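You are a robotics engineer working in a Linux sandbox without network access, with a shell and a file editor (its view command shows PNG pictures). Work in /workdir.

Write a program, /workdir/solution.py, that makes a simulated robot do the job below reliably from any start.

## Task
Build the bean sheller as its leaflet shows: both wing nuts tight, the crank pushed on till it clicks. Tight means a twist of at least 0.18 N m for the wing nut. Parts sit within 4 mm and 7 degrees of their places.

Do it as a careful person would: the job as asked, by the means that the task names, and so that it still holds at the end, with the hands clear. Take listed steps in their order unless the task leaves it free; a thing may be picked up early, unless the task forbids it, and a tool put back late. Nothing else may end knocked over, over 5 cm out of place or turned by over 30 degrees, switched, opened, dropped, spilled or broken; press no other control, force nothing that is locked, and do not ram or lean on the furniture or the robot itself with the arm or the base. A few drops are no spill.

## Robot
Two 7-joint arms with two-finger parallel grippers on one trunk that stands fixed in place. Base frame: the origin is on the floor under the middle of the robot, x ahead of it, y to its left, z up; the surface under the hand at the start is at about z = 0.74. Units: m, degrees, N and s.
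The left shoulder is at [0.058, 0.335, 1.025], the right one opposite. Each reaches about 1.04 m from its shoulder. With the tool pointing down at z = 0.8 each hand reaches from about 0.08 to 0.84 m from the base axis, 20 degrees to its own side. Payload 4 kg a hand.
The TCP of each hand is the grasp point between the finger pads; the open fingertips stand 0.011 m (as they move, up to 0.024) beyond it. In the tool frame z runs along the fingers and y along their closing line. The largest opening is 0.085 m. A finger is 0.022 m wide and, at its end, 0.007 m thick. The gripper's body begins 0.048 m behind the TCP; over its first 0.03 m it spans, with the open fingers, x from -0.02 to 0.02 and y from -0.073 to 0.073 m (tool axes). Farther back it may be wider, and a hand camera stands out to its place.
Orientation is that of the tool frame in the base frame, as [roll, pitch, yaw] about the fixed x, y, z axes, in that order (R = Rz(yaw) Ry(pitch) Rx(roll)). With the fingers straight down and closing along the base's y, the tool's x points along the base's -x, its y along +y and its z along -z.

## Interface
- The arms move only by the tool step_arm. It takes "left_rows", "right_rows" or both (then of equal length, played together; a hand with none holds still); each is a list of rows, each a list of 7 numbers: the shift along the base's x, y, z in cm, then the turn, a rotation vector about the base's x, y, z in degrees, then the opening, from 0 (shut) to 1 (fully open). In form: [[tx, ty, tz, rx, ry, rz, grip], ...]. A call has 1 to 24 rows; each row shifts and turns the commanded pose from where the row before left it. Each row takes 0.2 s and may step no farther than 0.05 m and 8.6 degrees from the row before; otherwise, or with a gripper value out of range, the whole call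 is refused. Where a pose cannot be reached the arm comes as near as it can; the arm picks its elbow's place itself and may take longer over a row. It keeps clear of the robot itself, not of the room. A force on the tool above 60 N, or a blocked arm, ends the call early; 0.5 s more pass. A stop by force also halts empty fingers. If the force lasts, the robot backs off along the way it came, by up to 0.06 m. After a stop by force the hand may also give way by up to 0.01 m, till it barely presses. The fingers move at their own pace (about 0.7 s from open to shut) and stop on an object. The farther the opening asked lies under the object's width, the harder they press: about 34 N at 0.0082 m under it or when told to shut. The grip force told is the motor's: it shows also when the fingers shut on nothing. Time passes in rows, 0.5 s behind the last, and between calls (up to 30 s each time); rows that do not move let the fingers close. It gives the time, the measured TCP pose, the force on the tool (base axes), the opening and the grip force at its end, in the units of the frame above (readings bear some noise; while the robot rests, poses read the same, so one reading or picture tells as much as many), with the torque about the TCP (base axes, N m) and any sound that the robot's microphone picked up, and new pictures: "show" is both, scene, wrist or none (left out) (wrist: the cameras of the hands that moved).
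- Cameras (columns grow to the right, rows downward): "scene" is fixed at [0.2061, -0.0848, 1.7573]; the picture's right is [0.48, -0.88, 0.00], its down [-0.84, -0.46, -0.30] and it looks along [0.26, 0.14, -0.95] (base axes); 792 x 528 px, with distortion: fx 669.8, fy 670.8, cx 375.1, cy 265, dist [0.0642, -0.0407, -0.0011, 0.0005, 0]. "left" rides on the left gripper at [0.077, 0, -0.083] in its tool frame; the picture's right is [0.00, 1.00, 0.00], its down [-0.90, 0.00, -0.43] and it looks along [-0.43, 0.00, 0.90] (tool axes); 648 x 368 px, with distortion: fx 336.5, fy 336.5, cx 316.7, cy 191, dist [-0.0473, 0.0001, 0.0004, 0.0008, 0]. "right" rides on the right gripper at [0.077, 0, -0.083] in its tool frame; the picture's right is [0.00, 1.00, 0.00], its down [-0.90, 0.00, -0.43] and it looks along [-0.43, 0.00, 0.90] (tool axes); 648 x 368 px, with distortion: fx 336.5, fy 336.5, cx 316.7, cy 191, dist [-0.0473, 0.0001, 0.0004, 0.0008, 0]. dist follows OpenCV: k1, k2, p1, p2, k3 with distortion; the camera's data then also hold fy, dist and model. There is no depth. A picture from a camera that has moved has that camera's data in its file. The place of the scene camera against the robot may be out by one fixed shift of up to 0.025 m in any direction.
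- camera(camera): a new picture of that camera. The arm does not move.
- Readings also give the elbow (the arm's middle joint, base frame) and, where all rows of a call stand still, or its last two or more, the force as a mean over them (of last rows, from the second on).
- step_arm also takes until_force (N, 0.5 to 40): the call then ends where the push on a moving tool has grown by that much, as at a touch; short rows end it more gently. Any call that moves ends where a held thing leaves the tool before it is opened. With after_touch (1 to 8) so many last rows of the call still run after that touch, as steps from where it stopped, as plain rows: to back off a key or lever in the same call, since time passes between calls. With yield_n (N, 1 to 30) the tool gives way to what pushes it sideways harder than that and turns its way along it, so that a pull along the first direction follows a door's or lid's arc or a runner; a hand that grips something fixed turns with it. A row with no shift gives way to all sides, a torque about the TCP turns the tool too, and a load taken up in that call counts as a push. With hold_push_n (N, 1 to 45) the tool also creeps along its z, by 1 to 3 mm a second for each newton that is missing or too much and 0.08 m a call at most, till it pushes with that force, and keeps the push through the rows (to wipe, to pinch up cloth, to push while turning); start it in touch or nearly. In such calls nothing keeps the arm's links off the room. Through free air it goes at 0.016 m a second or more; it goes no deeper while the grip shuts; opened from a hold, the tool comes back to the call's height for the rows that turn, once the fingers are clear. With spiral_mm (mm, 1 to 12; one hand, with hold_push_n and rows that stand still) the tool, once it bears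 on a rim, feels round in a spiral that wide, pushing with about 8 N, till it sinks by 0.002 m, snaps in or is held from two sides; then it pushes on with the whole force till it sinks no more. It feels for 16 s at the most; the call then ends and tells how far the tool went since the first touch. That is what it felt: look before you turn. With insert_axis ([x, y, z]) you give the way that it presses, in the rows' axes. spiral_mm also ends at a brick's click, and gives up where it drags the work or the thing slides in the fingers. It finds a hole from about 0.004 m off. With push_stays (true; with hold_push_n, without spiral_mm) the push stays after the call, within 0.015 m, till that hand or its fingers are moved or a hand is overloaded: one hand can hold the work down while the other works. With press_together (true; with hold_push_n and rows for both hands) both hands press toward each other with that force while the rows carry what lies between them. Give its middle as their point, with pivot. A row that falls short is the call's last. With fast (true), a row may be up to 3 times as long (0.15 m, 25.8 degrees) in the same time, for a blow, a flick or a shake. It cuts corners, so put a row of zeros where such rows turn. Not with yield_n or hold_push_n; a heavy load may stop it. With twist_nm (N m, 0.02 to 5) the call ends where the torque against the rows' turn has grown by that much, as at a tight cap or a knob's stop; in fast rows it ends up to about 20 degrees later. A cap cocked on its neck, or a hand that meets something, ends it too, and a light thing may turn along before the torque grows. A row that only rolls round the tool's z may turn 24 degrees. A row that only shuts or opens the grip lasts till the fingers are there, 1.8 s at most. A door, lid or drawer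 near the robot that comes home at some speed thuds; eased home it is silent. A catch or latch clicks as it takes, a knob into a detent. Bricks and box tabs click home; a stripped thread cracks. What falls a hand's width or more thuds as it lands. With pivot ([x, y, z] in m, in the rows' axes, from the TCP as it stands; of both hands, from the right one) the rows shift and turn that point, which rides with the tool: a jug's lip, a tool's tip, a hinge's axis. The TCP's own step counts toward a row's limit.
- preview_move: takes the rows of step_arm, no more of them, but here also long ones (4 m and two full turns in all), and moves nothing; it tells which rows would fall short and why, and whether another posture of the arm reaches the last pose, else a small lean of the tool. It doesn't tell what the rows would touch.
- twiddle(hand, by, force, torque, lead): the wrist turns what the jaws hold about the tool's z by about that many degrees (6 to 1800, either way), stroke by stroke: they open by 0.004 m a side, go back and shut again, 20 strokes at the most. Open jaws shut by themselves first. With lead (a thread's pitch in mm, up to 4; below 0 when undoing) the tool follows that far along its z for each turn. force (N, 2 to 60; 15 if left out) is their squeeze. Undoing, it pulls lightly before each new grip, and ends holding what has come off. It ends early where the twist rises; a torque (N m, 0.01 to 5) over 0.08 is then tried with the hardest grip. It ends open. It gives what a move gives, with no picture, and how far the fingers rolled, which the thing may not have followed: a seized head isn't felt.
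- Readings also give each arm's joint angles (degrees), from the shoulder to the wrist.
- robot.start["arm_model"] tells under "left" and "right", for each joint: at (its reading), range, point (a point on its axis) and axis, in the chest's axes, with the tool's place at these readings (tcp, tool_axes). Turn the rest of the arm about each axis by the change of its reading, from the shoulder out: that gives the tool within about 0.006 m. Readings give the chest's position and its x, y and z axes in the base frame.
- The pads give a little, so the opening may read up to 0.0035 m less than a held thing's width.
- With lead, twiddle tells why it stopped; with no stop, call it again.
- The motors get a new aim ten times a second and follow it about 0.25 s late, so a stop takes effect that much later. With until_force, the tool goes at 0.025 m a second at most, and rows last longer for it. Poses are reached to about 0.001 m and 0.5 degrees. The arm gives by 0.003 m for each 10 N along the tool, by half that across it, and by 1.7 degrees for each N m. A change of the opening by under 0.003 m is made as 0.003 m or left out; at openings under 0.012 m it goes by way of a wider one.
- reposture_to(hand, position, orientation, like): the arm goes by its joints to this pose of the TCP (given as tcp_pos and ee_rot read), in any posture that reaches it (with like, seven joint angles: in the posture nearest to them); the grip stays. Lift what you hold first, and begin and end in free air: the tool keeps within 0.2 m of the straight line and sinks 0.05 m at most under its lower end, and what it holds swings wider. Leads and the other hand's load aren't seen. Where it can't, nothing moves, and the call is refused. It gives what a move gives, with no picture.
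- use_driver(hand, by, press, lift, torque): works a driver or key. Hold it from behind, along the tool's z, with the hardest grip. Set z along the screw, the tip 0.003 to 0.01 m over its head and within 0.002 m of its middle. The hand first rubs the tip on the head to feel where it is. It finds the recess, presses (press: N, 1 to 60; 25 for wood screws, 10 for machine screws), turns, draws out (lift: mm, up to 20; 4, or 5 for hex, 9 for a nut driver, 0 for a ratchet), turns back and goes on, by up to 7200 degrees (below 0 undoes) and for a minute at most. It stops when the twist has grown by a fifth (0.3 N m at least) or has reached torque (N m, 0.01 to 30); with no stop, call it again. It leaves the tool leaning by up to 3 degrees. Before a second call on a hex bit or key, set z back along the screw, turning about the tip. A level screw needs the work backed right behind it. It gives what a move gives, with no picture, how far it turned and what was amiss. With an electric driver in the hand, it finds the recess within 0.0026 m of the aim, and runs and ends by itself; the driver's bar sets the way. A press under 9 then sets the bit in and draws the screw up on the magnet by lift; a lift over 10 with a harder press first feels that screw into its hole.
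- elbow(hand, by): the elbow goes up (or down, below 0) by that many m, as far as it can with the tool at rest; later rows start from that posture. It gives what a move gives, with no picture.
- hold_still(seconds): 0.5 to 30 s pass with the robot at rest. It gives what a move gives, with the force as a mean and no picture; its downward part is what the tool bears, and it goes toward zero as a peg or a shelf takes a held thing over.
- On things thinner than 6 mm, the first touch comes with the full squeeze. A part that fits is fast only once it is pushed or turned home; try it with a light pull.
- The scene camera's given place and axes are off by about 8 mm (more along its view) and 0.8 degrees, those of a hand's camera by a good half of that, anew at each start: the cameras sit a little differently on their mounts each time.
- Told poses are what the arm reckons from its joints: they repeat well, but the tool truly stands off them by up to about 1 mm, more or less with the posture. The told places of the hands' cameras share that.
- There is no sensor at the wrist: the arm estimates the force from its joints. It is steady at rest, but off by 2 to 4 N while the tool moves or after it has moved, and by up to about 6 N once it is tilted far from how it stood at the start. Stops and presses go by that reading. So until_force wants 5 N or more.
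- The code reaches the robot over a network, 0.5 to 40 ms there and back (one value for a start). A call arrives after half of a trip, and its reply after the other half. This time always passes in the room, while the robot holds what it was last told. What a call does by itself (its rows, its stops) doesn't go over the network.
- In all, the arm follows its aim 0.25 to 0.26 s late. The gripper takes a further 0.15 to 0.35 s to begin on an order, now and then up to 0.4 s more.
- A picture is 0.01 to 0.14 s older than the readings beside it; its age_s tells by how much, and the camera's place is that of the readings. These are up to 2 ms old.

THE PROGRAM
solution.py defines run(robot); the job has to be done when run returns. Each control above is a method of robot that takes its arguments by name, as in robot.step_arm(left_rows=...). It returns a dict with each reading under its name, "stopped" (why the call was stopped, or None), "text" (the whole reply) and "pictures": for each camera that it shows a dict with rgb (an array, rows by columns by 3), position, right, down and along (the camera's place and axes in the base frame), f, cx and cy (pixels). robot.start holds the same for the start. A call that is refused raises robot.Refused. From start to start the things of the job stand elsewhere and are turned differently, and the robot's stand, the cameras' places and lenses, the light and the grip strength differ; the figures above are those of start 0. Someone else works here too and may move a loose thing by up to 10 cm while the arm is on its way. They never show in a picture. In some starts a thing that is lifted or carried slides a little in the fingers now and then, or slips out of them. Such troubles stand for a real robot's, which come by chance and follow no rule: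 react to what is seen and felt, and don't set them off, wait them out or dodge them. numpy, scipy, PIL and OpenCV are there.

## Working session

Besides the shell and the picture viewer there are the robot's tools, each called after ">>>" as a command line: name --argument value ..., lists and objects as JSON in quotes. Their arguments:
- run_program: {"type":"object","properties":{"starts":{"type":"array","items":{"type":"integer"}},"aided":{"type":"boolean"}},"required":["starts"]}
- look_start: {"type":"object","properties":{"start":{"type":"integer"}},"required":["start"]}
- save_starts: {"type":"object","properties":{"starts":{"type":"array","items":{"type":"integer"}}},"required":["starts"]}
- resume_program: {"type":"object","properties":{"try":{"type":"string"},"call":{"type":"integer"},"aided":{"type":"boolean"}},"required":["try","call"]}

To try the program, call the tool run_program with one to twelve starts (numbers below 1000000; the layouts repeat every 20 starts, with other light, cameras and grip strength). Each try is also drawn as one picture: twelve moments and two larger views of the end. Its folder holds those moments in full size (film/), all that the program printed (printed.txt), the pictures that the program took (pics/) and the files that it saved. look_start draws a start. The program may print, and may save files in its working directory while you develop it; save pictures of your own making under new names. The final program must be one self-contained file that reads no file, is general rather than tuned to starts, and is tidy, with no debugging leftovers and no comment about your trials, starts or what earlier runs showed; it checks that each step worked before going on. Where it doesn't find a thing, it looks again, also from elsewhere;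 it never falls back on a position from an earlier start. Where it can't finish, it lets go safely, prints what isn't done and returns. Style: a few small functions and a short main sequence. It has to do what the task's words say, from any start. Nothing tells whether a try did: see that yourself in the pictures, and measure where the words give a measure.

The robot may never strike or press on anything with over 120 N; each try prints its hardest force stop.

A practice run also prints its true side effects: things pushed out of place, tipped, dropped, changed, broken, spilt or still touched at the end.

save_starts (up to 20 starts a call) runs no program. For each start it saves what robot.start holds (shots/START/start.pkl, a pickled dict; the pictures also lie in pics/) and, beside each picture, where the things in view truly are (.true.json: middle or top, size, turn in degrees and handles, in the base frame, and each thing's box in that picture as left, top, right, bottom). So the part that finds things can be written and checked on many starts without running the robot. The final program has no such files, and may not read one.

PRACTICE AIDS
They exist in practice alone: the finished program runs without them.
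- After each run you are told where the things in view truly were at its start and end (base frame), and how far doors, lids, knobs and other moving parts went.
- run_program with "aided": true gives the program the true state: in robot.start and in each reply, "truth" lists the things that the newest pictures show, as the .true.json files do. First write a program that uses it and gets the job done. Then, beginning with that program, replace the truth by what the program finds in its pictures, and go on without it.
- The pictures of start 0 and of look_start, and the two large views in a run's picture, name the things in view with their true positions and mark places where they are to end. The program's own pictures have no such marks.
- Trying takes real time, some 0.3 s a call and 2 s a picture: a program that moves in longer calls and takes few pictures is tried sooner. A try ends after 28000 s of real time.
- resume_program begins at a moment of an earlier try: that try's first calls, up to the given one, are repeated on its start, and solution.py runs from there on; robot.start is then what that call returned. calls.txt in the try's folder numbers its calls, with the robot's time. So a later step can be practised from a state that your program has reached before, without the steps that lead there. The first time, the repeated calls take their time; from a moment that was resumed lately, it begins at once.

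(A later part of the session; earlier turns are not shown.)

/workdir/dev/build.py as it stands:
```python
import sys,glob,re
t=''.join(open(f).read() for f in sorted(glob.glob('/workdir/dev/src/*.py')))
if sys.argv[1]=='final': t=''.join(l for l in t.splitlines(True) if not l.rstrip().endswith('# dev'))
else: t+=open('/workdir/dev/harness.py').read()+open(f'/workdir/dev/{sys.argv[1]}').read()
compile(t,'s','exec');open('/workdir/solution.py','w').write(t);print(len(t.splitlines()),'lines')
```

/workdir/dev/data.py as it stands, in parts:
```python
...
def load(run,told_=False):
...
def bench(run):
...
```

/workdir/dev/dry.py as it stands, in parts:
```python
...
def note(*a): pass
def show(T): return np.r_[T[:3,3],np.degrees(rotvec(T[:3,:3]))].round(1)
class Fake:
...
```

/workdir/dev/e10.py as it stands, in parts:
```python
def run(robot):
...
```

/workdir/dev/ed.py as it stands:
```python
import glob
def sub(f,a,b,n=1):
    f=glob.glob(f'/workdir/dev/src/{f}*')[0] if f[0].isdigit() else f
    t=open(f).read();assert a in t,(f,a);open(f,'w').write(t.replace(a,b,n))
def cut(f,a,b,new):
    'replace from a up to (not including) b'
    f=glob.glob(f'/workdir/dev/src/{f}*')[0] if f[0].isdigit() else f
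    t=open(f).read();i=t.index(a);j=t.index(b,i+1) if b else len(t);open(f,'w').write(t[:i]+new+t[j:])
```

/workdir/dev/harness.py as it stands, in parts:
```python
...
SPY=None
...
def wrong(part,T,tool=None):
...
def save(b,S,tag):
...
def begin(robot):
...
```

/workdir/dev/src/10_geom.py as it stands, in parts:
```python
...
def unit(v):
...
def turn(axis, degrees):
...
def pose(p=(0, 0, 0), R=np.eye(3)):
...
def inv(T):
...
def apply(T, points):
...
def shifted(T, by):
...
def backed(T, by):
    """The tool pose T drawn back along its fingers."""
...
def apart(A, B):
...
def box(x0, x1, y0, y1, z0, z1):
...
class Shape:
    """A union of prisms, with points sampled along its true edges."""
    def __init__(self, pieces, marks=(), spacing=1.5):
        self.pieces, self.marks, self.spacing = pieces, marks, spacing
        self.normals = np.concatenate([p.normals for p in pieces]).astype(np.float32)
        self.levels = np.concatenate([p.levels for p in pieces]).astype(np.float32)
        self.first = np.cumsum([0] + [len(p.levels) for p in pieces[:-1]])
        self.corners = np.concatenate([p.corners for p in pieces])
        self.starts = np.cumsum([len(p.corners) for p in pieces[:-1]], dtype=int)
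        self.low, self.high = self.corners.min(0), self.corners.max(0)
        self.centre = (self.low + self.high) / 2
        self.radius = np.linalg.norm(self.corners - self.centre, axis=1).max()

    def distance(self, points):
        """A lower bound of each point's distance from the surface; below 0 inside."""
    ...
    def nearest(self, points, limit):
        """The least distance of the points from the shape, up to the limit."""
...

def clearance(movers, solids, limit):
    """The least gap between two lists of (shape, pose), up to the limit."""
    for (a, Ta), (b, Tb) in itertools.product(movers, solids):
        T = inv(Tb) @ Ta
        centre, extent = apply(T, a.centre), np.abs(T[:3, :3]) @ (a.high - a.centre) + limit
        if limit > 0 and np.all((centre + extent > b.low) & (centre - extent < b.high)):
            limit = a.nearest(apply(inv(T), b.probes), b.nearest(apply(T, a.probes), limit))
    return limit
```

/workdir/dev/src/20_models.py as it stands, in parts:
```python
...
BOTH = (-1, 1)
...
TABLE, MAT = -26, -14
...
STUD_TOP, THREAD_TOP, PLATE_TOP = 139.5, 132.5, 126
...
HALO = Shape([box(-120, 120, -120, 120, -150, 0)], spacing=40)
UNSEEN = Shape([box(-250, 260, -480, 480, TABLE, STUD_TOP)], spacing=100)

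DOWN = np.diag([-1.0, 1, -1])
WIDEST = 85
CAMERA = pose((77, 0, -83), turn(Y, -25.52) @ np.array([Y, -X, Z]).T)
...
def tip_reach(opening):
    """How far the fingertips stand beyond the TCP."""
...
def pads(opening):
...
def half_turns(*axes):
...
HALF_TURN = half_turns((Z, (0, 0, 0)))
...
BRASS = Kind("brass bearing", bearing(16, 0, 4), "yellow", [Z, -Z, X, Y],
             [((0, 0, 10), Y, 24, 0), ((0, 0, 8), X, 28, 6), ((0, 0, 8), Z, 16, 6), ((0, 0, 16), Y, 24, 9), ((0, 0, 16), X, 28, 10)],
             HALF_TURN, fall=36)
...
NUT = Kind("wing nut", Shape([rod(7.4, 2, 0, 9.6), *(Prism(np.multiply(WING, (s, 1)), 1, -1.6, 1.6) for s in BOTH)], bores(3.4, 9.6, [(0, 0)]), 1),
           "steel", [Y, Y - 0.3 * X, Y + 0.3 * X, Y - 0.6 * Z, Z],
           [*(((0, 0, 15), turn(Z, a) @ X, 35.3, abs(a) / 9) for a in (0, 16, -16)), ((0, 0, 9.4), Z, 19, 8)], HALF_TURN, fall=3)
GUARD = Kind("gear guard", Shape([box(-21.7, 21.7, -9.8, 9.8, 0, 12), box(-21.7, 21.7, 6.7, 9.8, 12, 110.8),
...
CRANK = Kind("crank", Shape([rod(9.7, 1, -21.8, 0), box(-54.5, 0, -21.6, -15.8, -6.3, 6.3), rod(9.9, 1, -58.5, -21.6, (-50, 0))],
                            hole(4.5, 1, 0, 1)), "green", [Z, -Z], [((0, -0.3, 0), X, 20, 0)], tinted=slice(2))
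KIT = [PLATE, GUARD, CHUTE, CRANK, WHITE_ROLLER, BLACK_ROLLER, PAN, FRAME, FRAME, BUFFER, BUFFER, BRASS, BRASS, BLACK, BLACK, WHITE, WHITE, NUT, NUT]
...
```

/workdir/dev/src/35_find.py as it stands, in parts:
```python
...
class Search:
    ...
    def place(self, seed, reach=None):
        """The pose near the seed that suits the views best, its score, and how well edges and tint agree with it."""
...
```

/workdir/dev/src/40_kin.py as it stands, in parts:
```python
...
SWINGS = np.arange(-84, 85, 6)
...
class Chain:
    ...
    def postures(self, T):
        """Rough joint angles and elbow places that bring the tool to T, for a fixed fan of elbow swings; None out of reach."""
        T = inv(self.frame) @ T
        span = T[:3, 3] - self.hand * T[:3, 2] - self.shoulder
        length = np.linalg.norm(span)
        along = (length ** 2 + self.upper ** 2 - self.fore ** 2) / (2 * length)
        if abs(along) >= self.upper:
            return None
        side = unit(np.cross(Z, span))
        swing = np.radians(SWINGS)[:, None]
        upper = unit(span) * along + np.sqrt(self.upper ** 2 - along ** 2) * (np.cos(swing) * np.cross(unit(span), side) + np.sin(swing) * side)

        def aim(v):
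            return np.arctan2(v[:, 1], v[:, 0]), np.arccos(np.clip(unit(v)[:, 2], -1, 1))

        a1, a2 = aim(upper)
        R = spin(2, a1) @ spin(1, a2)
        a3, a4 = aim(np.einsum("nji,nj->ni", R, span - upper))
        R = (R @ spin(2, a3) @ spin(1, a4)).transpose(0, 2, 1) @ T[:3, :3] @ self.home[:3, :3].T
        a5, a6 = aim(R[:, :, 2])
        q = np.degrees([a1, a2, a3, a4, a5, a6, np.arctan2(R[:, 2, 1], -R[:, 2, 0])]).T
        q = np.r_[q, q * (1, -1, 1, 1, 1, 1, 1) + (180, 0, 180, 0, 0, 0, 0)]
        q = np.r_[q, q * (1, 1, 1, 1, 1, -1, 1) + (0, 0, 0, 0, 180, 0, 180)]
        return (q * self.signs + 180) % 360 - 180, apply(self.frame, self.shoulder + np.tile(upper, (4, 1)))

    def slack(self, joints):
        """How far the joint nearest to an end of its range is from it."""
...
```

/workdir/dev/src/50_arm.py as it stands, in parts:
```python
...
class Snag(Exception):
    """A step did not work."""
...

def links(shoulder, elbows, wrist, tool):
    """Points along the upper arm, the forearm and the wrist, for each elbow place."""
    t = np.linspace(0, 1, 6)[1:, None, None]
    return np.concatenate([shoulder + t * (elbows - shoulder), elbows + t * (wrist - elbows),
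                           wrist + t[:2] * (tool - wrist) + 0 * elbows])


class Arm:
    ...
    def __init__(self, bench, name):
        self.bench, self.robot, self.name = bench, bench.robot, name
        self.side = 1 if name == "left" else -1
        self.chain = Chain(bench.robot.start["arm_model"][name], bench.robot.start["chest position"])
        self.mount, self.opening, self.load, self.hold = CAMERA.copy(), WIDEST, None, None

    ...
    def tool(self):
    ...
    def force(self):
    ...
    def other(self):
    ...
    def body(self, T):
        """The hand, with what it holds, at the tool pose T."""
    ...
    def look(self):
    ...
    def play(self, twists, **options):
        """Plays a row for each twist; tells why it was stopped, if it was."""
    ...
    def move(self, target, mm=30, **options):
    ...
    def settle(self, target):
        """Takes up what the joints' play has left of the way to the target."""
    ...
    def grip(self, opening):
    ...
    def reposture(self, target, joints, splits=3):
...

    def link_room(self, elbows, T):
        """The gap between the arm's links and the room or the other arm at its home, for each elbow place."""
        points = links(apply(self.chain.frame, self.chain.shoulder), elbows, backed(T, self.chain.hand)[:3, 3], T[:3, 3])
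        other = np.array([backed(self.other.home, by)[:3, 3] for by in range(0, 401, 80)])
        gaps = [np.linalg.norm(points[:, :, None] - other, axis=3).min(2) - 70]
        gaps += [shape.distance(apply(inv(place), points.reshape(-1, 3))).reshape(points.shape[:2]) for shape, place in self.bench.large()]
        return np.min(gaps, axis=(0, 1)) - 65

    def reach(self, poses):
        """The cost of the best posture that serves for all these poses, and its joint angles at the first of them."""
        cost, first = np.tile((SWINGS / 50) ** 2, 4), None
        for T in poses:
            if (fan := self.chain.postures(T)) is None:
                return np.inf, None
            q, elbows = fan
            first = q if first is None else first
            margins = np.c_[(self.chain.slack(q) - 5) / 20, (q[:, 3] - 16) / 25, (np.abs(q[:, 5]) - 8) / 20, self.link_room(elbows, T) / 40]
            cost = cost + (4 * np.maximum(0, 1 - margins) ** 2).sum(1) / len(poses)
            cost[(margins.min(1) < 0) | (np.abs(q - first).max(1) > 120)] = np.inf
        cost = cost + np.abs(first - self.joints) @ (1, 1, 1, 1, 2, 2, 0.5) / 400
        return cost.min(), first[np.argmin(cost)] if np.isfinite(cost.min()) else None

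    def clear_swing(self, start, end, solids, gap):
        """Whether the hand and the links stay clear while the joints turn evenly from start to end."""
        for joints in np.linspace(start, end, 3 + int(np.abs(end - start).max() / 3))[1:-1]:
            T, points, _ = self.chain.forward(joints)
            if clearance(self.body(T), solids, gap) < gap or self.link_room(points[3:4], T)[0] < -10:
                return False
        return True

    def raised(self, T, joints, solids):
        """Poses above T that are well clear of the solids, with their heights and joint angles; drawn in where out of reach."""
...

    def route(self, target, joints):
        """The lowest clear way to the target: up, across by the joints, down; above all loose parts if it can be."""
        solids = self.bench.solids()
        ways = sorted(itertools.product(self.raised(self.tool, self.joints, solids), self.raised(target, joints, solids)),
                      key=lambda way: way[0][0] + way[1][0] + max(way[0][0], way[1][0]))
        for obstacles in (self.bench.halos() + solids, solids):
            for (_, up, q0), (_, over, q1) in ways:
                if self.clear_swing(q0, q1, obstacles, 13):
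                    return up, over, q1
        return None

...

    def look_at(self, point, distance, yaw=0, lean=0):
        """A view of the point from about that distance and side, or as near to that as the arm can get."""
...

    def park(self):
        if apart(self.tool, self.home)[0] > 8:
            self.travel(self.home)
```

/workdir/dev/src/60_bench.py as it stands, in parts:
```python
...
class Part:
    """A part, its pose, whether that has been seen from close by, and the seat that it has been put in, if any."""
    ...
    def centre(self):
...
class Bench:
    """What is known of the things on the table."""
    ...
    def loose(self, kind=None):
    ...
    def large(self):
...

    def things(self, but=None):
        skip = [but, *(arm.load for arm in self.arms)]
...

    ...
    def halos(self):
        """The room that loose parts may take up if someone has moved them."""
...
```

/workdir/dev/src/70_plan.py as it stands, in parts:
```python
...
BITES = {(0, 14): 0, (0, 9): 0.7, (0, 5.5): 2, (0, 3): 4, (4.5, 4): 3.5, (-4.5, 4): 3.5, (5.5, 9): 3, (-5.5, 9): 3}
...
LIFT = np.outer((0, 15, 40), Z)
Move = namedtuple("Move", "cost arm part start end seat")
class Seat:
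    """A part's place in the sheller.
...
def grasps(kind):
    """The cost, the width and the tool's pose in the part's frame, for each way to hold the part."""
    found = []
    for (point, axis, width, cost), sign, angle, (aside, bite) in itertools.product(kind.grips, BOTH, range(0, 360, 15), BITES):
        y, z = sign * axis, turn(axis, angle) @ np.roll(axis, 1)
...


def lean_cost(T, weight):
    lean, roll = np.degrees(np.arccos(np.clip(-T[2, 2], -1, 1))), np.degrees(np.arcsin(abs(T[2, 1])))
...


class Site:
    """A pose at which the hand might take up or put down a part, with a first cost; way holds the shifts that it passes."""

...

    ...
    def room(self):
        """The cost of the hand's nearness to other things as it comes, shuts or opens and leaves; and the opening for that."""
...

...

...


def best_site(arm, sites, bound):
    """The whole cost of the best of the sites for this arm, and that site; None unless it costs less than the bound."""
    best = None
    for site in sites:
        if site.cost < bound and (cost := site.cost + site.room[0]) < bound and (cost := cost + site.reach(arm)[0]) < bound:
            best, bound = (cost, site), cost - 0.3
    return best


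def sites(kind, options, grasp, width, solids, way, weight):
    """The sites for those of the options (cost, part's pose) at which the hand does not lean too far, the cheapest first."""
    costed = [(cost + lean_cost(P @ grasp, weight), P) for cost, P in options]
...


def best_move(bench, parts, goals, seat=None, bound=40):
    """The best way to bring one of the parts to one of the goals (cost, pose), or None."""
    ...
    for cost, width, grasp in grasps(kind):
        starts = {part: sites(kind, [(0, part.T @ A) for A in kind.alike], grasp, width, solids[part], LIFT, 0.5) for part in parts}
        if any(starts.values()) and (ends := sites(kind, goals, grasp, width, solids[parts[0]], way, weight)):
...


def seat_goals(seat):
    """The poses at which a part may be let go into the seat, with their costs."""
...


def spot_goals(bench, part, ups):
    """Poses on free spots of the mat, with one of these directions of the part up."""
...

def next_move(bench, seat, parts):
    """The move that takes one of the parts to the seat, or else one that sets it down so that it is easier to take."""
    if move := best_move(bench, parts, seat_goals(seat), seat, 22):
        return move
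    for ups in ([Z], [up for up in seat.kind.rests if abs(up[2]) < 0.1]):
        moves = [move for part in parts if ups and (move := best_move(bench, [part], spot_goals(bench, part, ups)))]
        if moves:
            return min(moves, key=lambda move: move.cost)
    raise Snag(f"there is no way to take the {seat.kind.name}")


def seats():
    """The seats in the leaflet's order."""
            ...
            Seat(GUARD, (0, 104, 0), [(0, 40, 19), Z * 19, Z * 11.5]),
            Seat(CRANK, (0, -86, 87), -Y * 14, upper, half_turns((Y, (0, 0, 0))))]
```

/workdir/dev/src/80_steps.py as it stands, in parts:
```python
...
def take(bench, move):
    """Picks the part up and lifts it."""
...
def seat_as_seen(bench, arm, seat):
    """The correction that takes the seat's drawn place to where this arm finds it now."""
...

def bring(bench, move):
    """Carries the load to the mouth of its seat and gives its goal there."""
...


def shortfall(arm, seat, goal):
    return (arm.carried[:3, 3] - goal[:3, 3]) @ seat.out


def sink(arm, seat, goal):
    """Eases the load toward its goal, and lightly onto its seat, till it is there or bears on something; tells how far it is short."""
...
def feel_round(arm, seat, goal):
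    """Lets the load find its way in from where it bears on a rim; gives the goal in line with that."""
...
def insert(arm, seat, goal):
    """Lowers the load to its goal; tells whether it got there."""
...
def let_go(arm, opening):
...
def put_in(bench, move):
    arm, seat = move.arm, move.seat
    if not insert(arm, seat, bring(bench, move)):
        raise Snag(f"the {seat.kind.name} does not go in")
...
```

```bash
cd /workdir/dev; cat ../runs/022_start36/log.txt | cut -c1-300
```

```text
[644 1271s] restored /workdir/runs/021_start36/state_0644.pkl
[648 1276s] TRUE [ 62.1  12.1 -91.7] tilt 90 vs 1 [{'name': 'sheller crank', 'centre': [0.591, -0.013, 0.762], 'size': [0.07, 0.02, 0.06], 'yaw': -142.0, 'tilt': 90, 'foot_top_z': [0.752, 0.772]}]
[649 1276s] [{'name': 'sheller crank', 'centre': [0.591, -0.013, 0.762], 'size': [0.07, 0.02, 0.06], 'yaw': -142.0, 'tilt': 90, 'foot_top_z': [0.752, 0.772]}]
[651 1291s] []
[653 1294s] 0.44 [   8.64   32.77  -10.22   83.07  -10.15   60.55 -102.26] [  0.    21.41 149.93 119.27 119.27 -15.7 ] [-0.    0.97 -0.26] [ 0.   -0.26 -0.97]
[657 1304s] None [-7.12  9.39 31.9 ] [-1.91  0.92 -0.65 -0.64  0.9  -0.07]
[657 1304s] 0.48 [  18.05   36.92   -9.35   77.86   -9.2    59.46 -110.89] [  -0.   -127.55  106.41 -119.27  119.27   15.7 ] [-0.   -0.97 -0.26] [ 0.    0.26 -0.97]
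[662 1311s] == saved before push
[663 1314s] None [-0.03 10.56 -0.22 -0.18  0.13 -0.03] [ 3.7   2.29 -0.4 ] [-7.92  9.69 33.6 ]
[664 1315s] push None [ 0.47 12.16 -0.42] [2.4 2.7 0.1] [-7.92  9.89 33.3 ] [  1.42  19.23 150.95] {}
[665 1315s] [('white roller', [0.554, 0.094, 0.853]), ('top plate', [0.555, 0.089, 0.888])]
[666 1316s] push None [ 0.37 13.36 -0.02] [ 1.9 -0.6  0.1] [-7.82  9.89 33.7 ] [  1.52  19.23 150.85] {}
[667 1316s] [('white roller', [0.554, 0.094, 0.853]), ('top plate', [0.555, 0.089, 0.888])]
[668 1317s] push None [ 0.77 13.46 -0.12] [ 2.29 -5.   -0.2 ] [-7.82  9.79 33.5 ] [  1.52  19.13 150.85] {}
[669 1317s] [('white roller', [0.555, 0.094, 0.853]), ('top plate', [0.555, 0.089, 0.888])]
[670 1318s] push None [ 1.27 13.76 -0.32] [ 1.89 -7.4   0.6 ] [-7.72  9.89 33.6 ] [  1.52  19.13 150.85] {}
[671 1318s] [('white roller', [0.555, 0.094, 0.853]), ('top plate', [0.555, 0.089, 0.888])]
[672 1318s] push None [ 1.37 13.86 -0.32] [ 1.68 -9.9   0.99] [-7.52  9.79 33.3 ] [  1.62  19.13 150.85] {}
[673 1318s] [('white roller', [0.555, 0.094, 0.853]), ('top plate', [0.555, 0.089, 0.888])]
[674 1319s] push None [ 1.67 13.96 -0.32] [  1.38 -11.2    1.29] [-7.72  9.99 33.3 ] [  1.62  19.13 150.85] {}
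[675 1319s] [('white roller', [0.555, 0.094, 0.853]), ('top plate', [0.555, 0.089, 0.888])]
[676 1320s] push None [ 1.87 13.95 -0.42] [  2.18 -12.9    1.19] [-7.62  9.99 33.4 ] [  1.72  19.13 150.85] {}
[677 1320s] [('white roller', [0.555, 0.094, 0.853]), ('top plate', [0.555, 0.089, 0.888]), ('sheller crank', [0.591, -0.013, 0.762])]
[678 1321s] push None [ 2.07 14.15 -0.42] [  1.18 -15.2    2.09] [-7.32  9.79 33.2 ] [  1.72  19.23 150.85] {}
[679 1321s] [('white roller', [0.555, 0.094, 0.853]), ('top plate', [0.555, 0.089, 0.888]), ('sheller crank', [0.591, -0.013, 0.762])]
[680 1322s] push None [ 2.17 14.35 -0.42] [ -0.13 -18.3    2.99] [-7.42 10.19 33.1 ] [  1.72  19.23 150.85] {}
[681 1322s] [('white roller', [0.555, 0.094, 0.853]), ('top plate', [0.555, 0.089, 0.888]), ('sheller crank', [0.591, -0.013, 0.762])]
[682 1323s] push None [ 2.07 14.55 -0.22] [ -1.23 -21.1    3.89] [-7.32 10.19 33.  ] [  1.82  19.23 150.85] {}
[683 1323s] [('white roller', [0.555, 0.094, 0.853]), ('top plate', [0.555, 0.089, 0.888]), ('sheller crank', [0.591, -0.013, 0.762])]
[684 1324s] push None [ 2.17 14.75 -0.12] [ -0.94 -23.9    4.39] [-6.83 10.99 33.3 ] [  1.72  19.43 150.85] {}
[685 1324s] [('white roller', [0.555, 0.094, 0.853]), ('top plate', [0.555, 0.089, 0.888]), ('sheller crank', [0.591, -0.013, 0.762])]
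[686 1325s] push None [ 2.27 14.95 -0.12] [ -1.94 -26.6    5.09] [-6.93 11.29 33.4 ] [  1.82  19.53 150.85] {}
[687 1325s] [('white roller', [0.555, 0.094, 0.853]), ('top plate', [0.555, 0.089, 0.888]), ('sheller crank', [0.591, -0.013, 0.762])]
[688 1326s] push None [ 2.37 15.05 -0.12] [ -2.54 -28.1    5.69] [-6.43 11.09 33.4 ] [  1.82  19.63 150.85] {}
[689 1326s] [('white roller', [0.555, 0.094, 0.853]), ('top plate', [0.555, 0.089, 0.888]), ('sheller crank', [0.591, -0.013, 0.762])]
[690 1327s] push None [ 2.57 15.25 -0.32] [ -3.55 -30.7    6.49] [-6.63 11.29 33.4 ] [  1.92  19.63 150.85] {}
[691 1327s] [('white roller', [0.555, 0.094, 0.853]), ('top plate', [0.555, 0.089, 0.888]), ('sheller crank', [0.591, -0.013, 0.762])]
[693 1329s] SNAG stopped in row 2 (right hand): the held thing left the tool; the commanded pose is now the measured one
```

```bash
cd /workdir/dev
python3 - <<'E'
from ed import *
sub('20','[((0, -0.3, 0), X, 20, 0)]','[((x, -18.7, 0), Y, 6, 0) for x in (-22, -25)]')
sub('70','Seat(CRANK, (0, -86, 87), -Y * 14, upper, half_turns((Y, (0, 0, 0))))','Seat(CRANK, (0, -82, 87), -Y * 18, upper, [pose(R=turn(Y, a)) for a in range(0, 360, 15)])')
E
cat > off.py <<'E'
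"offline bench from a saved state"
from dry import *
def bench_at(f):
    st=pickle.load(open(f if f[0]=='/' else '/workdir/runs/'+f,'rb'));n=int(f.split('start')[1].split('/')[0])%20
    R=Fake(n);b=Bench(R);b.reading=R.r;S=seats();K={k.name:k for k in KIT};b.leaflet=st['leaf']
    for name,T,i in st['parts']:
        p=Part(K[name],T);b.parts.append(p)
        if i: p.seat=S[i-1];S[i-1].part=p
    for a,(fr,m,o,l,h) in zip(b.arms,st['arms']): a.chain.frame,a.mount=fr,m
    for a in b.arms: a.park()
    return b,S
def tell(m):
    tl=lambda T:int(round(np.degrees(np.arccos(np.clip(-T[2,2],-1,1)))))
    H=inv(m.start.part)@m.start.tool
    return f"{m.arm.name[0]} cost {m.cost:4.1f} room ({m.start.room[0]:.1f} {m.end.room[0]:.1f}) w {m.start.width} open {m.start.opening} {m.end.opening} lean {tl(m.start.tool)} {tl(m.end.tool)} tip {backed(H,-tip_reach(m.start.width))[:3,3].round()} end part {show(m.end.part)} tool z {m.end.tool[:3,2].round(2)} x {m.end.tool[:3,0].round(2)} seat {bool(m.seat)}"
E
cat > k2.py <<'E'
from off import *
for s in (36,0,21,22,23,6):
    b,S=bench_at(sorted(glob.glob(f'/workdir/runs/012_start{s}/state_*'))[-1])
    for i in (15,16,17):
        if b.loose(S[i].kind):
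            p=b.loose(S[i].kind)[0];p.seat=S[i];p.T=S[i].T if i==17 else pose((*S[i].T[:2,3],126),turn(Z,60))
    t=time.time();m=next_move(b,S[18],b.loose(CRANK));print(s,tell(m),round(time.time()-t))
E
OMP_NUM_THREADS=1 python3 k2.py
```

```text
36 l cost 11.8 room (0.9 2.0) w 6 open 22 22 lean 30 15 tip [-19. -19.  -1.] end part [  0. -82.  87.   0.  45.   0.] tool z [-0.26  0.   -0.97] x [ 0.97  0.   -0.26] seat True 10
0 l cost 11.1 room (0.9 2.0) w 6 open 22 22 lean 30 15 tip [-19. -19.  -1.] end part [  0. -82.  87.   0.  45.   0.] tool z [-0.26  0.   -0.97] x [ 0.97  0.   -0.26] seat True 9
21 l cost 17.0 room (1.4 2.0) w 6 open 22 22 lean 45 45 tip [-16. -19.   0.] end part [  0. -82.  87.   0.   0.   0.] tool z [ 0.71  0.   -0.71] x [0.71 0.   0.71] seat True 13
22 l cost 11.9 room (0.9 2.0) w 6 open 22 22 lean 30 15 tip [-19. -19.  -1.] end part [  0. -82.  87.   0.  45.   0.] tool z [-0.26  0.   -0.97] x [ 0.97  0.   -0.26] seat True 9
23 l cost 16.4 room (1.4 2.0) w 6 open 22 22 lean 45 45 tip [-16. -19.   0.] end part [  0. -82.  87.   0.   0.   0.] tool z [ 0.71  0.   -0.71] x [0.71 0.   0.71] seat True 13
6 l cost 12.1 room (1.5 1.3) w 6 open 22 22 lean 15 45 tip [-24. -19.  -5.] end part [  0. -82.  87.   0. -30.   0.] tool z [ 0.71  0.   -0.71] x [0.71 0.   0.71] seat True 9
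```

```bash
cd /workdir/dev; cp -r src /tmp/src_c6a; cat fd.py regen.txt | head -60; cat > pf.py <<'E'
from off import *
import cProfile,pstats
b,S=bench_at(sorted(glob.glob('/workdir/runs/012_start36/state_*'))[2])
print([p.kind.name for p in b.parts if p.seat])
cProfile.run('m=next_move(b,S[2],b.loose(BRASS));print(tell(m));m=best_move(b,b.loose(NUT),seat_goals(S[15]),S[15],22)','/tmp/pf')
pstats.Stats('/tmp/pf').sort_stats('cumtime').print_stats(22)
E
OMP_NUM_THREADS=1 python3 pf.py | cut -c1-150
```

```text
from data import *
from scipy.spatial import cKDTree
def fitdims(make,par,poses,viewsets,free=None,reaches=(4,4,3,3,2,2,2),priors=None,others=None,verbose=True):
    par=dict(par);names=list(free if free is not None else par);poses=list(poses);p0=dict(par);anch=list(poses)
    n=len(names);N=n+6*len(poses)
    for reach in reaches:
        S=make(**par);D=[make(**{**par,k:par[k]+0.01}) for k in names]
        H=np.zeros((N,N));g=np.zeros(N);sh=[]
        for i,k in enumerate(names): H[i,i]+=1/4;g[i]+=(p0[k]-par[k])/4
        def allrows(s,ref):
            out=[]
            for e,e0 in zip([e for p in s.pieces for e in p.edges()]+list(s.marks),[e for p in ref.pieces for e in p.edges()]+list(ref.marks)):
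                c=max(1,round(np.linalg.norm(e0[1]-e0[0])/ref.spacing));t=(np.arange(c)[:,None]+.5)/c
                out.append(e[0]+(e[1]-e[0])*t)
            return np.concatenate(out)
        A=allrows(S,S);dA=np.array([(allrows(d,S)-A)/0.01 for d in D]).reshape(n,len(A),3)
        tree=cKDTree(A)
        for j,(T,views) in enumerate(zip(poses,viewsets)):
            pr=spread(30,60) if priors is None else priors[j]
            s=slice(n+6*j,n+6*j+6);H[s,s]+=np.diag(pr);g[s]+=pr*offset(T,anch[j]);cols=np.r_[np.arange(n),np.arange(n+6*j,n+6*j+6)]
            for v in views:
                pts,gr,off,w=edge_terms(v,*v.edge_points(S,T,others[j] if others else ()),reach)
                if not len(pts): continue
                idx=tree.query(apply(inv(T),pts))[1]
                J=np.c_[np.einsum('knj,nj->nk',dA[:,idx]@T[:3,:3].T,gr),twist_rows(pts,gr,T[:3,3])]
                H[np.ix_(cols,cols)]+=J.T*w@J;g[cols]+=J.T@(w*off);sh+=list(w)
        x=np.linalg.solve(H,g)
        for i,k in enumerate(names): par[k]+=x[i]
        poses=[twisted(T,x[n+6*j:n+6*j+6]) for j,T in enumerate(poses)]
    if verbose: print('share %.2f'%np.mean(sh),{k:round(float(par[k]),2) for k in names})
    return par,poses
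_start6 [145.19  29.41 -25.3 ] [ 0.03 -0.08 -0.95] 0.48 2.5
start22 [162.53  18.38 -25.19] [-0.13 -0.39  4.67] 0.57 2.5
start20 [166.05 -24.06 -25.16] [ 0.02 -0.49  2.69] 0.55 1.9
start23 [185.15 -20.37 -25.28] [0.07 0.32 5.18] 0.5 2.0
start21 [176.02  74.21 -25.23] [-0.06 -0.27  1.7 ] 0.55 1.9
start24 [160.36  -1.8  -25.34] [-0.05 -0.21  2.36] 0.55 1.9
start25 [181.86 -41.82 -25.22] [ 0.08 -0.18 -3.94] 0.54 1.9
start29 [158.31   7.06 -25.06] [ 0.03 -0.22  1.75] 0.49 2.0
start27 [156.78  35.38 -25.34] [-0.03 -0.07 -3.99] 0.53 1.9
start30 [177.82  64.01 -25.44] [-0.11  0.02 -0.94] 0.44 1.9
start28 [187.11  83.72 -25.28] [-0.1  -0.36 -9.53] 0.48 2.0
start31 [145.57   0.35 -25.2 ] [-0.04 -0.08  1.15] 0.5 1.9
start35 [172.89  10.18 -25.11] [-0.06 -0.17  1.39] 0.48 1.9
start32 [156.93  -1.19 -25.03] [-0.02 -0.17  2.66] 0.42 1.9
start36 [166.03  17.04 -25.1 ] [-0.01 -0.33  4.67] 0.46 1.9
start33 [183.32  33.48 -24.94] [-0.05 -0.79  7.32] 0.55 1.9
start37 [176.01   9.52 -25.24] [-0.05 -0.31 -1.38] 0.51 1.9
start34 [177.57  57.64 -25.11] [-0.03  0.01  1.76] 0.58 1.9
start38 [139.98  14.89 -24.75] [-0.09 -0.34 -0.08] 0.48 1.9
start39 [166.48   2.92 -25.2 ] [-0.05  0.34  3.34] 0.45 1.8
start24 brass bearing [0.12 0.9 ] err 3.5 tilt 15 true 22 [ 136.79 -334.85  -16.7 ]
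start32 gear guard [ 0.12 -0.03] err 2.0 tilt 89 true 88 [177.47 238.82 -15.82]
top plate      20 min q [0.39 0.75] med [0.47 0.82 0.69] t 1.3 others []
gear guard     20 min q [ 0.12 -0.03] med [0.33 0.5  0.7 ] t 2.6 others [0.03 0.01 0.   0.  ]
feed chute     20 min q [0.28 0.25] med [0.32 0.89 0.73] t 4.2 others [0.05 0.03 0.01 0.01]
crank          20 min q [0.33 0.22] med [0.36 0.32] t 0.9 others []
white roller   20 min q [0.26 0.41] med [0.29 0.73 0.7 ] t 2.2 others [0.03 0.02 0.02 0.02]
black roller   20 min q [0.25 0.55] med [0.27 0.77 0.88] t 1.0 others []
pod pan        20 min q [0.2  0.38] med [0.23 0.59 1.11] t 1.0 others [ 0.02 -0.02]
['side frame', 'side frame']
r cost  9.7 room (0.0 1.9) w 24 open 40 40 lean 16 15 tip [-5.  0.  7.] end part [  0.  62.  49.   0.   0. 180.] tool z [ 0.26 -0.   -0.97] x [-0.97  
Fri Jan  1 12:07:34 2027    /tmp/pf

         54141410 function calls (54137921 primitive calls) in 89.041 seconds

   Ordered by: cumulative time
   List reduced from 233 to 22 due to restriction <22>

   ncalls  tottime  percall  cumtime  percall filename:lineno(function)
        1    0.000    0.000   89.041   89.041 {built-in method builtins.exec}
        1    0.003    0.003   89.041   89.041 <string>:1(<module>)
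        2    0.032    0.016   89.031   44.516 /workdir/dev/src/70_plan.py:86(best_move)
     4319    0.066    0.000   88.058    0.020 /workdir/dev/src/70_plan.py:71(best_site)
     5643    0.142    0.000   62.241    0.011 /workdir/dev/src/70_plan.py:48(room)
    42831   15.974    0.000   61.734    0.001 /workdir/dev/src/10_geom.py:176(clearance)
    11306    0.034    0.000   25.719    0.002 /workdir/dev/src/70_plan.py:67(reach)
    11306    0.803    0.000   25.548    0.002 /workdir/dev/src/50_arm.py:148(reach)
   274582    5.999    0.000   19.026    0.000 /workdir/dev/src/10_geom.py:170(nearest)
    19605    2.132    0.000   16.011    0.001 /workdir/dev/src/50_arm.py:140(link_room)
  2249637    7.553    0.000   14.610    0.000 /workdir/dev/src/10_geom.py:34(inv)
        1    0.004    0.004   13.522   13.522 /workdir/dev/src/70_plan.py:122(next_move)
  3418747   13.313    0.000   13.313    0.000 {method 'reduce' of 'numpy.ufunc' objects}
   185330    3.120    0.000   10.415    0.000 /workdir/dev/src/10_geom.py:130(distance)
  2401761    8.954    0.000    9.368    0.000 /workdir/dev/src/10_geom.py:38(apply)
  2616126    3.106    0.000    8.364    0.000 /workdir/dev/src/10_geom.py:28(pose)
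    24376    1.756    0.000    7.364    0.000 /workdir/dev/src/40_kin.py:55(postures)
```

```bash
cd /workdir/dev; python3 - <<'E'
from ed import *
cut('10','def clearance(',None,'''def bounds(solids):
    """The middles and the half sizes of upright boxes round a list of (shape, pose)."""
    poses, centres, halves = map(np.array, zip(*[(T, shape.centre, shape.half) for shape, T in solids]))
    return np.einsum("nij,nj->ni", poses[:, :3, :3], centres) + poses[:, :3, 3], np.einsum("nij,nj->ni", np.abs(poses[:, :3, :3]), halves)


def clearance(movers, solids, limit):
    """The least gap between two lists of (shape, pose), up to the limit."""
    (p, a), (q, b) = bounds(movers), bounds(solids)
    for i, j in np.argwhere(np.all(np.abs(p[:, None] - q) < a[:, None] + b + limit, axis=2)):
        (mover, Ta), (solid, Tb) = movers[i], solids[j]
        if limit > 0:
            T = inv(Tb) @ Ta
            limit = solid.nearest(apply(T, mover.probes), limit)
        if limit > 0:
            limit = mover.nearest(apply(inv(T), solid.probes), limit)
    return limit
''')
sub('10','self.centre = (self.low + self.high) / 2','self.centre, self.half = (self.low + self.high) / 2, (self.high - self.low) / 2')
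sub('20','UNSEEN = ','SHELLER = Shape([box(-32, 32, -100, 116, 0, 146), box(-85, 101, -85, 125, MAT, 70)])\nUNSEEN = ')
sub('40','apply(self.frame, self.shoulder + np.tile(upper, (4, 1)))','apply(self.frame, self.shoulder + upper)')
sub('40','"""Rough joint angles and elbow places that bring the tool to T, for a fixed fan of elbow swings; None out of reach."""','"""Rough joint angles that bring the tool to T, four for each elbow swing, and the elbow\'s places; None out of reach."""')
cut('50','    def link_room','    def clear_swing','''    def link_room(self, elbows, T):
        """The gap between the arm's links and large things or the other arm at its home, for each elbow place."""
        points = links(apply(self.chain.frame, self.chain.shoulder), elbows, backed(T, self.chain.hand)[:3, 3], T[:3, 3])
        home = self.other.home
        gaps = [np.linalg.norm(points[:, :, None] - home[:3, 3] - np.outer(range(0, 401, 80), Z), axis=3).min(2) - 70]
        gaps += [shape.distance(apply(inv(place), points.reshape(-1, 3))).reshape(points.shape[:2]) for shape, place in self.bench.tall()]
        return np.min(gaps - LINK_RADII[:, None], axis=(0, 1))

    def reach(self, poses):
        """The cost of the best posture that serves for all these poses, and its joint angles at the first of them."""
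        across = -self.side * apply(inv(self.chain.frame), poses[0][:3, 3])[1]
        cost, first = np.tile((SWINGS / 50) ** 2, 4) + max(0, across - 80) / 50, None
        for T in poses:
            if (fan := self.chain.postures(T)) is None:
                return np.inf, None
            q, room = fan[0], np.tile(self.link_room(fan[1], T), 4)
            first = q if first is None else first
            margins = np.c_[(self.chain.slack(q) - 5) / 20, (q[:, 3] - 16) / 25, (np.abs(q[:, 5]) - 8) / 20, room / 40]
            cost = cost + (4 * np.maximum(0, 1 - margins) ** 2).sum(1) / len(poses)
            cost[(margins.min(1) < 0) | (np.abs(q - first).max(1) > 120)] = np.inf
        cost = cost + np.abs(first - self.joints) @ (1, 1, 1, 1, 2, 2, 0.5) / 400
        return cost.min(), first[np.argmin(cost)] if np.isfinite(cost.min()) else None

    def wariness(self, T):
        """The cost of trying again a tool pose at which this arm has met a snag."""
        return 4 * sum(np.all(np.array(apart(T, snag)) < (25, 25)) for snag in self.snags)

''')
sub('50','def links(','LINK_RADII = np.repeat([65, 50], [10, 2])\n\n\ndef links(')
sub('50','self.mount, self.opening, self.load, self.hold = CAMERA.copy(), WIDEST, None, None','self.mount, self.opening, self.load, self.hold, self.snags = CAMERA.copy(), WIDEST, None, None, []')
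cut('50','    def route(','    def look_at(','''    def route(self, target, joints, beside=()):
        """The lowest clear way to the target: up, across by the joints, down; above all loose parts if it can be."""
        solids = [*self.bench.solids(), *beside]
        ways = sorted(itertools.product(self.raised(self.tool, self.joints, solids), self.raised(target, joints, solids)),
                      key=lambda way: way[0][0] + way[1][0] + max(way[0][0], way[1][0]))
        for obstacles in (self.bench.halos() + solids, solids):
            for (_, up, q0), (_, over, q1) in ways:
                if self.clear_swing(q0, q1, obstacles, 13):
                    return up, over, q1
        return None

    def travel(self, target, joints=None, alone=True):
        """Goes to the target by a clear way; the other arm makes room first, if this one is to work alone."""
        joints = self.reach([target])[1] if joints is None else joints
        if joints is None or not (way := self.route(target, joints, () if alone else self.other.body(self.other.tool))):
            raise Snag(f"no clear way for the {self.name} hand")
        up, over, joints = way
        if alone:
            self.other.park()
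        if apart(self.tool, up)[0] > 1:
            self.move(up)
        self.reposture(over, joints)
        if apart(self.tool, target)[0] > 3:
            self.move(target)

''')
sub('50','self.travel(self.home)','self.travel(self.home, alone=False)')
sub('60','    def things(','''    def tall(self):
        """What the arms' links have to keep off."""
        return [*self.large(), (SHELLER, pose()), *((part.kind.shape, part.T) for part in self.loose() if part.centre[2] > 0 and not part.kind.perch)]

    def things(''')
# nut grasps
cut('20','           [*(((0, 0, 15), turn','GUARD = ','''           [((0, 0, 15), X, 35.3, 0), ((0, 0, 9.4), Z, 19, 8)], HALF_TURN, fall=3)
''')
cut('70','def lean_cost','class Site','''def lying_nut_grasps(nut):
    """Like grasps, for a nut on its side: level grips on the wing tips, with the pads just clear of the table."""
    width, floor = NUT.grips[0][2], apply(nut.T, NUT.shape.corners)[:, 2].min()
    outward, outline = unit(nut.T[:3, 2] * (1, 1, 0)), pads(round(width)).pieces[0].corners[:6] * (1, 0, 1)
    for sign, lean in itertools.product(BOTH, range(0, 46, 15)):
        y = np.cross(Z, outward)
        z = turn(y, lean) @ -Z
        R = np.c_[np.cross(sign * y, z), sign * y, z]
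        lowest = np.array(sorted(outline @ R.T, key=lambda corner: corner[2])[:2])
        yield 0, width, inv(nut.T) @ pose(np.r_[apply(nut.T, Z * 16)[:2] - lowest[:, :2].mean(0), floor + 1.3 - lowest[0, 2]], R)


def lying_nut(part):
    return part.kind is NUT and part.T[2, 2] < 0.7


def holds(part):
    """The ways to hold the part as it lies."""
    if lying_nut(part):
        return [*lying_nut_grasps(part), *(grasp for grasp in grasps(NUT) if grasp[1] < 30)]
    return grasps(part.kind)


def lean_cost(T, weight):
    lean, roll = np.degrees(np.arccos(np.clip(-T[2, 2], -1, 1))), np.degrees(np.arcsin(min(1, abs(T[2, 1]))))
    return weight * ((lean / 15) ** 1.5 + roll / 10) if lean < 66 else np.inf


''')
cut('70','def best_site','def sites','''def best_site(arm, sites, bound):
    """The whole cost of the best of the sites for this arm, and that site; None unless it costs less than the bound."""
    best = None
    for site in sites:
        if site.cost < bound and (cost := site.cost + site.room[0] + arm.wariness(site.tool)) < bound:
            if (cost := cost + site.reach(arm)[0]) < bound:
                best, bound = (cost, site), cost - 0.3
    return best


''')
cut('70','def best_move','def seat_goals','''def best_move(bench, part, goals, seat=None, bound=40):
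    """The best way to bring the part to one of the goals (cost, pose), or None."""
    kind, best, candidates, solids = part.kind, None, [], bench.solids(part)
    way, weight = (LIFT, 0.5) if seat is None else (np.r_[LIFT[:2], seat.way[::-1]], 3 if kind is NUT else 1)
    lying = [(0, part.T @ A) for A in kind.alike[:1 if lying_nut(part) else None]]
    for cost, width, grasp in holds(part):
        if (starts := sites(kind, lying, grasp, width, solids, LIFT, 0.5)) and (ends := sites(kind, goals, grasp, width, solids, way, weight)):
            candidates.append((cost, starts, ends))
    arms = bench.arms[1:] if seat and kind is CRANK else bench.arms
    for (cost, starts, ends), arm in itertools.product(sorted(candidates, key=lambda c: c[0] + c[1][0].cost + c[2][0].cost), arms):
        fewer, more = (starts, ends) if seat is None else (ends, starts)
        first = best_site(arm, fewer, bound - cost - more[0].cost)
        if second := first and best_site(arm, more, bound - cost - first[0]):
            start, end = (first[1], second[1]) if seat is None else (second[1], first[1])
            best = Move(cost + first[0] + second[0], arm, part, start, end, seat)
            bound = best.cost - 0.3
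    return best


def cheapest(bench, options, seat=None, bound=40):
    """The best move for any of the options (part, goals), or None."""
    best = None
    for part, goals in options:
        best = best_move(bench, part, goals, seat, best.cost if best else bound) or best
    return best


''')
cut('70','def next_move','def seats','''def next_move(bench, seat, parts):
    """The move that takes one of the parts to the seat, or else one that sets it down so that it is easier to take."""
    if move := cheapest(bench, [(part, seat_goals(seat)) for part in parts if not lying_nut(part)], seat, 22):
        return move
    for ups in ([Z], [up for up in seat.kind.rests if abs(up[2]) < 0.1]):
        if move := cheapest(bench, [(part, spot_goals(bench, part, ups)) for part in parts if ups]):
            return move
    raise Snag(f"there is no way to take the {seat.kind.name}")


''')
E
cat > pf.py <<'E'
from off import *
import cProfile,pstats
b,S=bench_at(sorted(glob.glob('/workdir/runs/012_start36/state_*'))[2])
cProfile.run('m=next_move(b,S[2],b.loose(BRASS));print(tell(m))','/tmp/pf')
pstats.Stats('/tmp/pf').sort_stats('cumtime').print_stats(12)
E
OMP_NUM_THREADS=1 python3 pf.py | cut -c1-150;  OMP_NUM_THREADS=1 python3 k2.py; cat data.py; ls -t *.py | head -30; grep -l "found_" *.py
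```

```text
l cost 10.4 room (0.0 1.9) w 24 open 40 40 lean 16 15 tip [-5.  0.  7.] end part [  0.  62.  49.   0.   0. 180.] tool z [ 0.26 -0.   -0.97] x [ 0.97 -
Fri Jan  1 12:09:01 2027    /tmp/pf

         14742485 function calls (14740537 primitive calls) in 20.684 seconds

   Ordered by: cumulative time
   List reduced from 248 to 12 due to restriction <12>

   ncalls  tottime  percall  cumtime  percall filename:lineno(function)
        1    0.000    0.000   20.684   20.684 {built-in method builtins.exec}
        1    0.000    0.000   20.684   20.684 <string>:1(<module>)
        1    0.000    0.000   20.682   20.682 /workdir/dev/src/70_plan.py:155(next_move)
        1    0.007    0.007   20.681   20.681 /workdir/dev/src/70_plan.py:129(cheapest)
        2    0.007    0.003   20.674   10.337 /workdir/dev/src/70_plan.py:110(best_move)
     2473    0.032    0.000   19.964    0.008 /workdir/dev/src/70_plan.py:94(best_site)
     4466    0.053    0.000   14.390    0.003 /workdir/dev/src/70_plan.py:71(room)
    12910    0.442    0.000   14.217    0.001 /workdir/dev/src/10_geom.py:182(clearance)
   117846    2.800    0.000   10.566    0.000 /workdir/dev/src/10_geom.py:170(nearest)
   100933    1.887    0.000    6.551    0.000 /workdir/dev/src/10_geom.py:130(distance)
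     1624    0.007    0.000    5.506    0.003 /workdir/dev/src/70_plan.py:90(reach)


36 r cost 13.4 room (0.0 2.7) w 6 open 22 22 lean 0 45 tip [-25. -19.  -3.] end part [  0. -82.  87.   0. -45.   0.] tool z [ 0.71  0.   -0.71] x [0.71 0.   0.71] seat True 5
0 r cost 15.1 room (0.0 2.7) w 6 open 22 22 lean 1 45 tip [-25. -19.  -3.] end part [  0. -82.  87.   0. -45.   0.] tool z [ 0.71  0.   -0.71] x [0.71 0.   0.71] seat True 6
21 r cost  6.1 room (0.0 0.0) w 6 open 22 22 lean 0 0 tip [-25. -19.  -6.] end part [  28.1 -186.5   -4.     0.     0.    45. ] tool z [ 0.  0. -1.] x [-0.71 -0.71 -0.  ] seat False 7
22 r cost 12.9 room (1.6 1.3) w 6 open 22 22 lean 15 45 tip [-24. -19.  -5.] end part [  0. -82.  87.   0. -30.   0.] tool z [ 0.71  0.   -0.71] x [0.71 0.   0.71] seat True 5
23 r cost 16.8 room (0.0 2.7) w 6 open 22 22 lean 0 45 tip [-25. -19.  -3.] end part [  0. -82.  87.   0. -45.   0.] tool z [ 0.71  0.   -0.71] x [0.71 0.   0.71] seat True 6
6 r cost 12.7 room (1.5 1.3) w 6 open 22 22 lean 15 45 tip [-24. -19.  -5.] end part [  0. -82.  87.   0. -30.   0.] tool z [ 0.71  0.   -0.71] x [0.71 0.   0.71] seat True 5
from tools import *
src('10','20','30','35',g=globals())
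def load(run,told_=False):
    V,c,truth=pickle.load(open(run+'/data.pkl','rb'))
    out={}
    for arm in V:
        m=CAMERA.copy();fs=sorted(glob.glob(f'{run}/pics/*_{arm}.png'))[1:]
        assert len(fs)==len(V[arm])
        out[arm]=[View(loadpic(f),tool if not told_ else told@inv(CAMERA),m,85) for f,(tool,told) in zip(fs,V[arm])]
    T={}
    for k,l in truth.items():
        for t in l: T[(t['name'],tuple(t['centre']))]=t
    fr=min((t for t in T.values() if t['name']=='side frame'),key=lambda t:t['centre'][1])
    true=np.array([round((fr['centre'][0]*1000-65-8)/50)*50+3,round((fr['centre'][1]*1000-192-38)/50)*50+40,766])
    return out,c+(0,0,2),list(T.values()),true
RUNS=sorted(glob.glob('/workdir/runs/00[789]_*'))
def bench(run):
    'views in the bench frame'
    V,c,T,true=load(run)
    res=pickle.load(open('/workdir/dev/cal.pkl','rb'))
    for arm in V:
        if (run,arm) not in res:
            o=calibrate(pose(c),V[arm][:4] if arm=='left' else V[arm][:3])[0];res[run,arm]=(o,V[arm][0].mount.copy());pickle.dump(res,open('/workdir/dev/cal.pkl','wb'))
        o,m=res[run,arm];V[arm][0].mount[:]=m
        for v in V[arm]: v.tool=inv(o)@v.tool
    for t in T: t['p']=np.array(t['centre'])*1000-true
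    return V,T
pf.py
k2.py
off.py
e10.py
e9.py
g4.py
g3.py
e8.py
q1.py
e7.py
dry.py
n4.py
n3.py
n2.py
p1.py
n1.py
harness.py
ed.py
d6.py
v2.py
v1.py
e6.py
d5.py
shots.py
t1.py
data.py
build.py
f6.py
f1.py
f5.py
dry.py
f2.py
f3.py
f5.py
rep.py
```

```bash
cd /workdir/dev; python3 - <<'E'
from ed import *
cut('70','    found = []\n    for (point','def lying_nut_grasps','''    found = {}
    for (point, axis, width, cost), sign, angle, (aside, bite) in itertools.product(kind.grips, BOTH, range(0, 360, 15), BITES):
        y, z = sign * axis, turn(axis, angle) @ np.roll(axis, 1)
        grasp = pose(point, np.c_[np.cross(y, z), y, z]) @ pose((aside, 0, bite - tip_reach(width)))
        found.setdefault(min(tuple(np.round(flip @ grasp, 2).flat) for flip in kind.flips), (cost + BITES[aside, bite], width, grasp))
    return list(found.values())


''')
sub('70','for A in kind.alike[:1 if lying_nut(part) else None]]','for A in kind.alike]')
cut('80','def bring(','def shortfall','''def approach(move):
    """Where the load has to pass on its way in, measured from where it is let go; it waits at the first of these."""
    way = move.seat.way - Z * (move.end.part[2, 3] - move.seat.T[2, 3])
    return [way[0] + move.seat.out * 20, *way[:-1], way[-1] + move.seat.out * 8, way[-1] + move.seat.out * 3]


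def bring(move):
    """Carries the load to where it waits before its seat."""
    arm = move.arm
    hover = shifted(move.end.part, approach(move)[0]) @ inv(arm.hold)
    arm.travel(hover, arm.reach([hover, move.end.part @ inv(arm.hold)])[1])


def line_up(bench, move):
    """Takes the load on to the mouth of its seat and gives its goal there."""
    arm, goal = move.arm, seat_as_seen(bench, move.arm, move.seat) @ move.end.part
    for by in approach(move)[1:]:
        arm.move(shifted(goal, by) @ inv(arm.hold), 4, until_force=8)
    arm.settle(shifted(goal, by) @ inv(arm.hold))
    return goal


def hold_down(arm):
    """Presses on the top plate with the shut fingertips and keeps up the push."""
    tool = pose((0, 15, PLATE_TOP), turn(X, -15) @ turn(Z, -90) @ DOWN) @ pose(-Z * tip_reach(4))
    arm.grip(4)
    arm.travel(backed(tool, 30), arm.reach([backed(tool, 30), tool])[1], alone=False)
    arm.move(backed(tool, 7))
    arm.play([np.zeros(6)] * 10, hold_push_n=35, push_stays=True)
    if arm.force[2] < 20:
        raise Snag("the sheller is not held down")


''')
sub('80','    if not insert(arm, seat, bring(bench, move)):','    bring(move)\n    if not insert(arm, seat, line_up(bench, move)):')
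E
cat > e9.py <<'E'
def run(robot):
    b,S=begin(robot)
    L,R=b.arms
    tr=lambda:[(t['name'],t['centre'],t['yaw'],t.get('foot_top_z')) for t in SPY.truth if t['name'] in('sheller crank','top plate','white roller')]
    try:
        seat=S[18]
        move = next_move(b, seat,b.candidates(seat.kind))
        note("move", seat.kind.name, move.arm.name, round(move.cost, 1), show(move.start.tool), show(move.end.tool), bool(move.seat))
        take(b,move);arm=move.arm
        bring(move);hold_down(L)
        goal=line_up(b,move);arm.look();arm.grip(arm.opening);save(b,S,'crank before shaft');note('goal',show(goal))
        s=sink(arm,seat,goal);arm.look();note(wrong(arm.load,arm.carried))
        if s>14:
            goal=feel_round(arm,seat,goal);s=sink(arm,seat,goal);arm.look();note(wrong(arm.load,arm.carried))
        arm.grip(arm.opening);save(b,S,'crank on shaft')
        for k in range(20):
            st=R.play([np.r_[Y*2,0,0,0],np.zeros(6)])
            note('push',st,show(inv(goal)@arm.carried),R.force,L.force,L.tool[:3,3],R.width)
            v=R.look();note(tr())
            if 'click' in b.reading['text'] or R.force[1]<-52: note(b.reading['text'],list(b.reading));break
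        for k in range(6):
            if R.force[1]<-5: R.play([np.r_[R.force*.4,0,0,0],np.zeros(6)])
        R.look();note(tr(),show(inv(goal)@arm.carried),R.force)
        R.grip(R.opening);save(b,S,'crank clicked')
        part=let_go(R,move.end.opening);part.seat=seat;R.look();note(tr())
        L.move(backed(L.tool,40));L.park()
        R.look_at(np.array([0,-110,70]),200,60,-20);note(tr())
        R.look_at(np.array([0,-110,70]),200,0,20);note(tr())
        R.park()
    except Snag as e: print('snag',e);note('SNAG',e)
    print('cpu',time.process_time())
E
python3 build.py e9.py
```

```text
1783 lines
```

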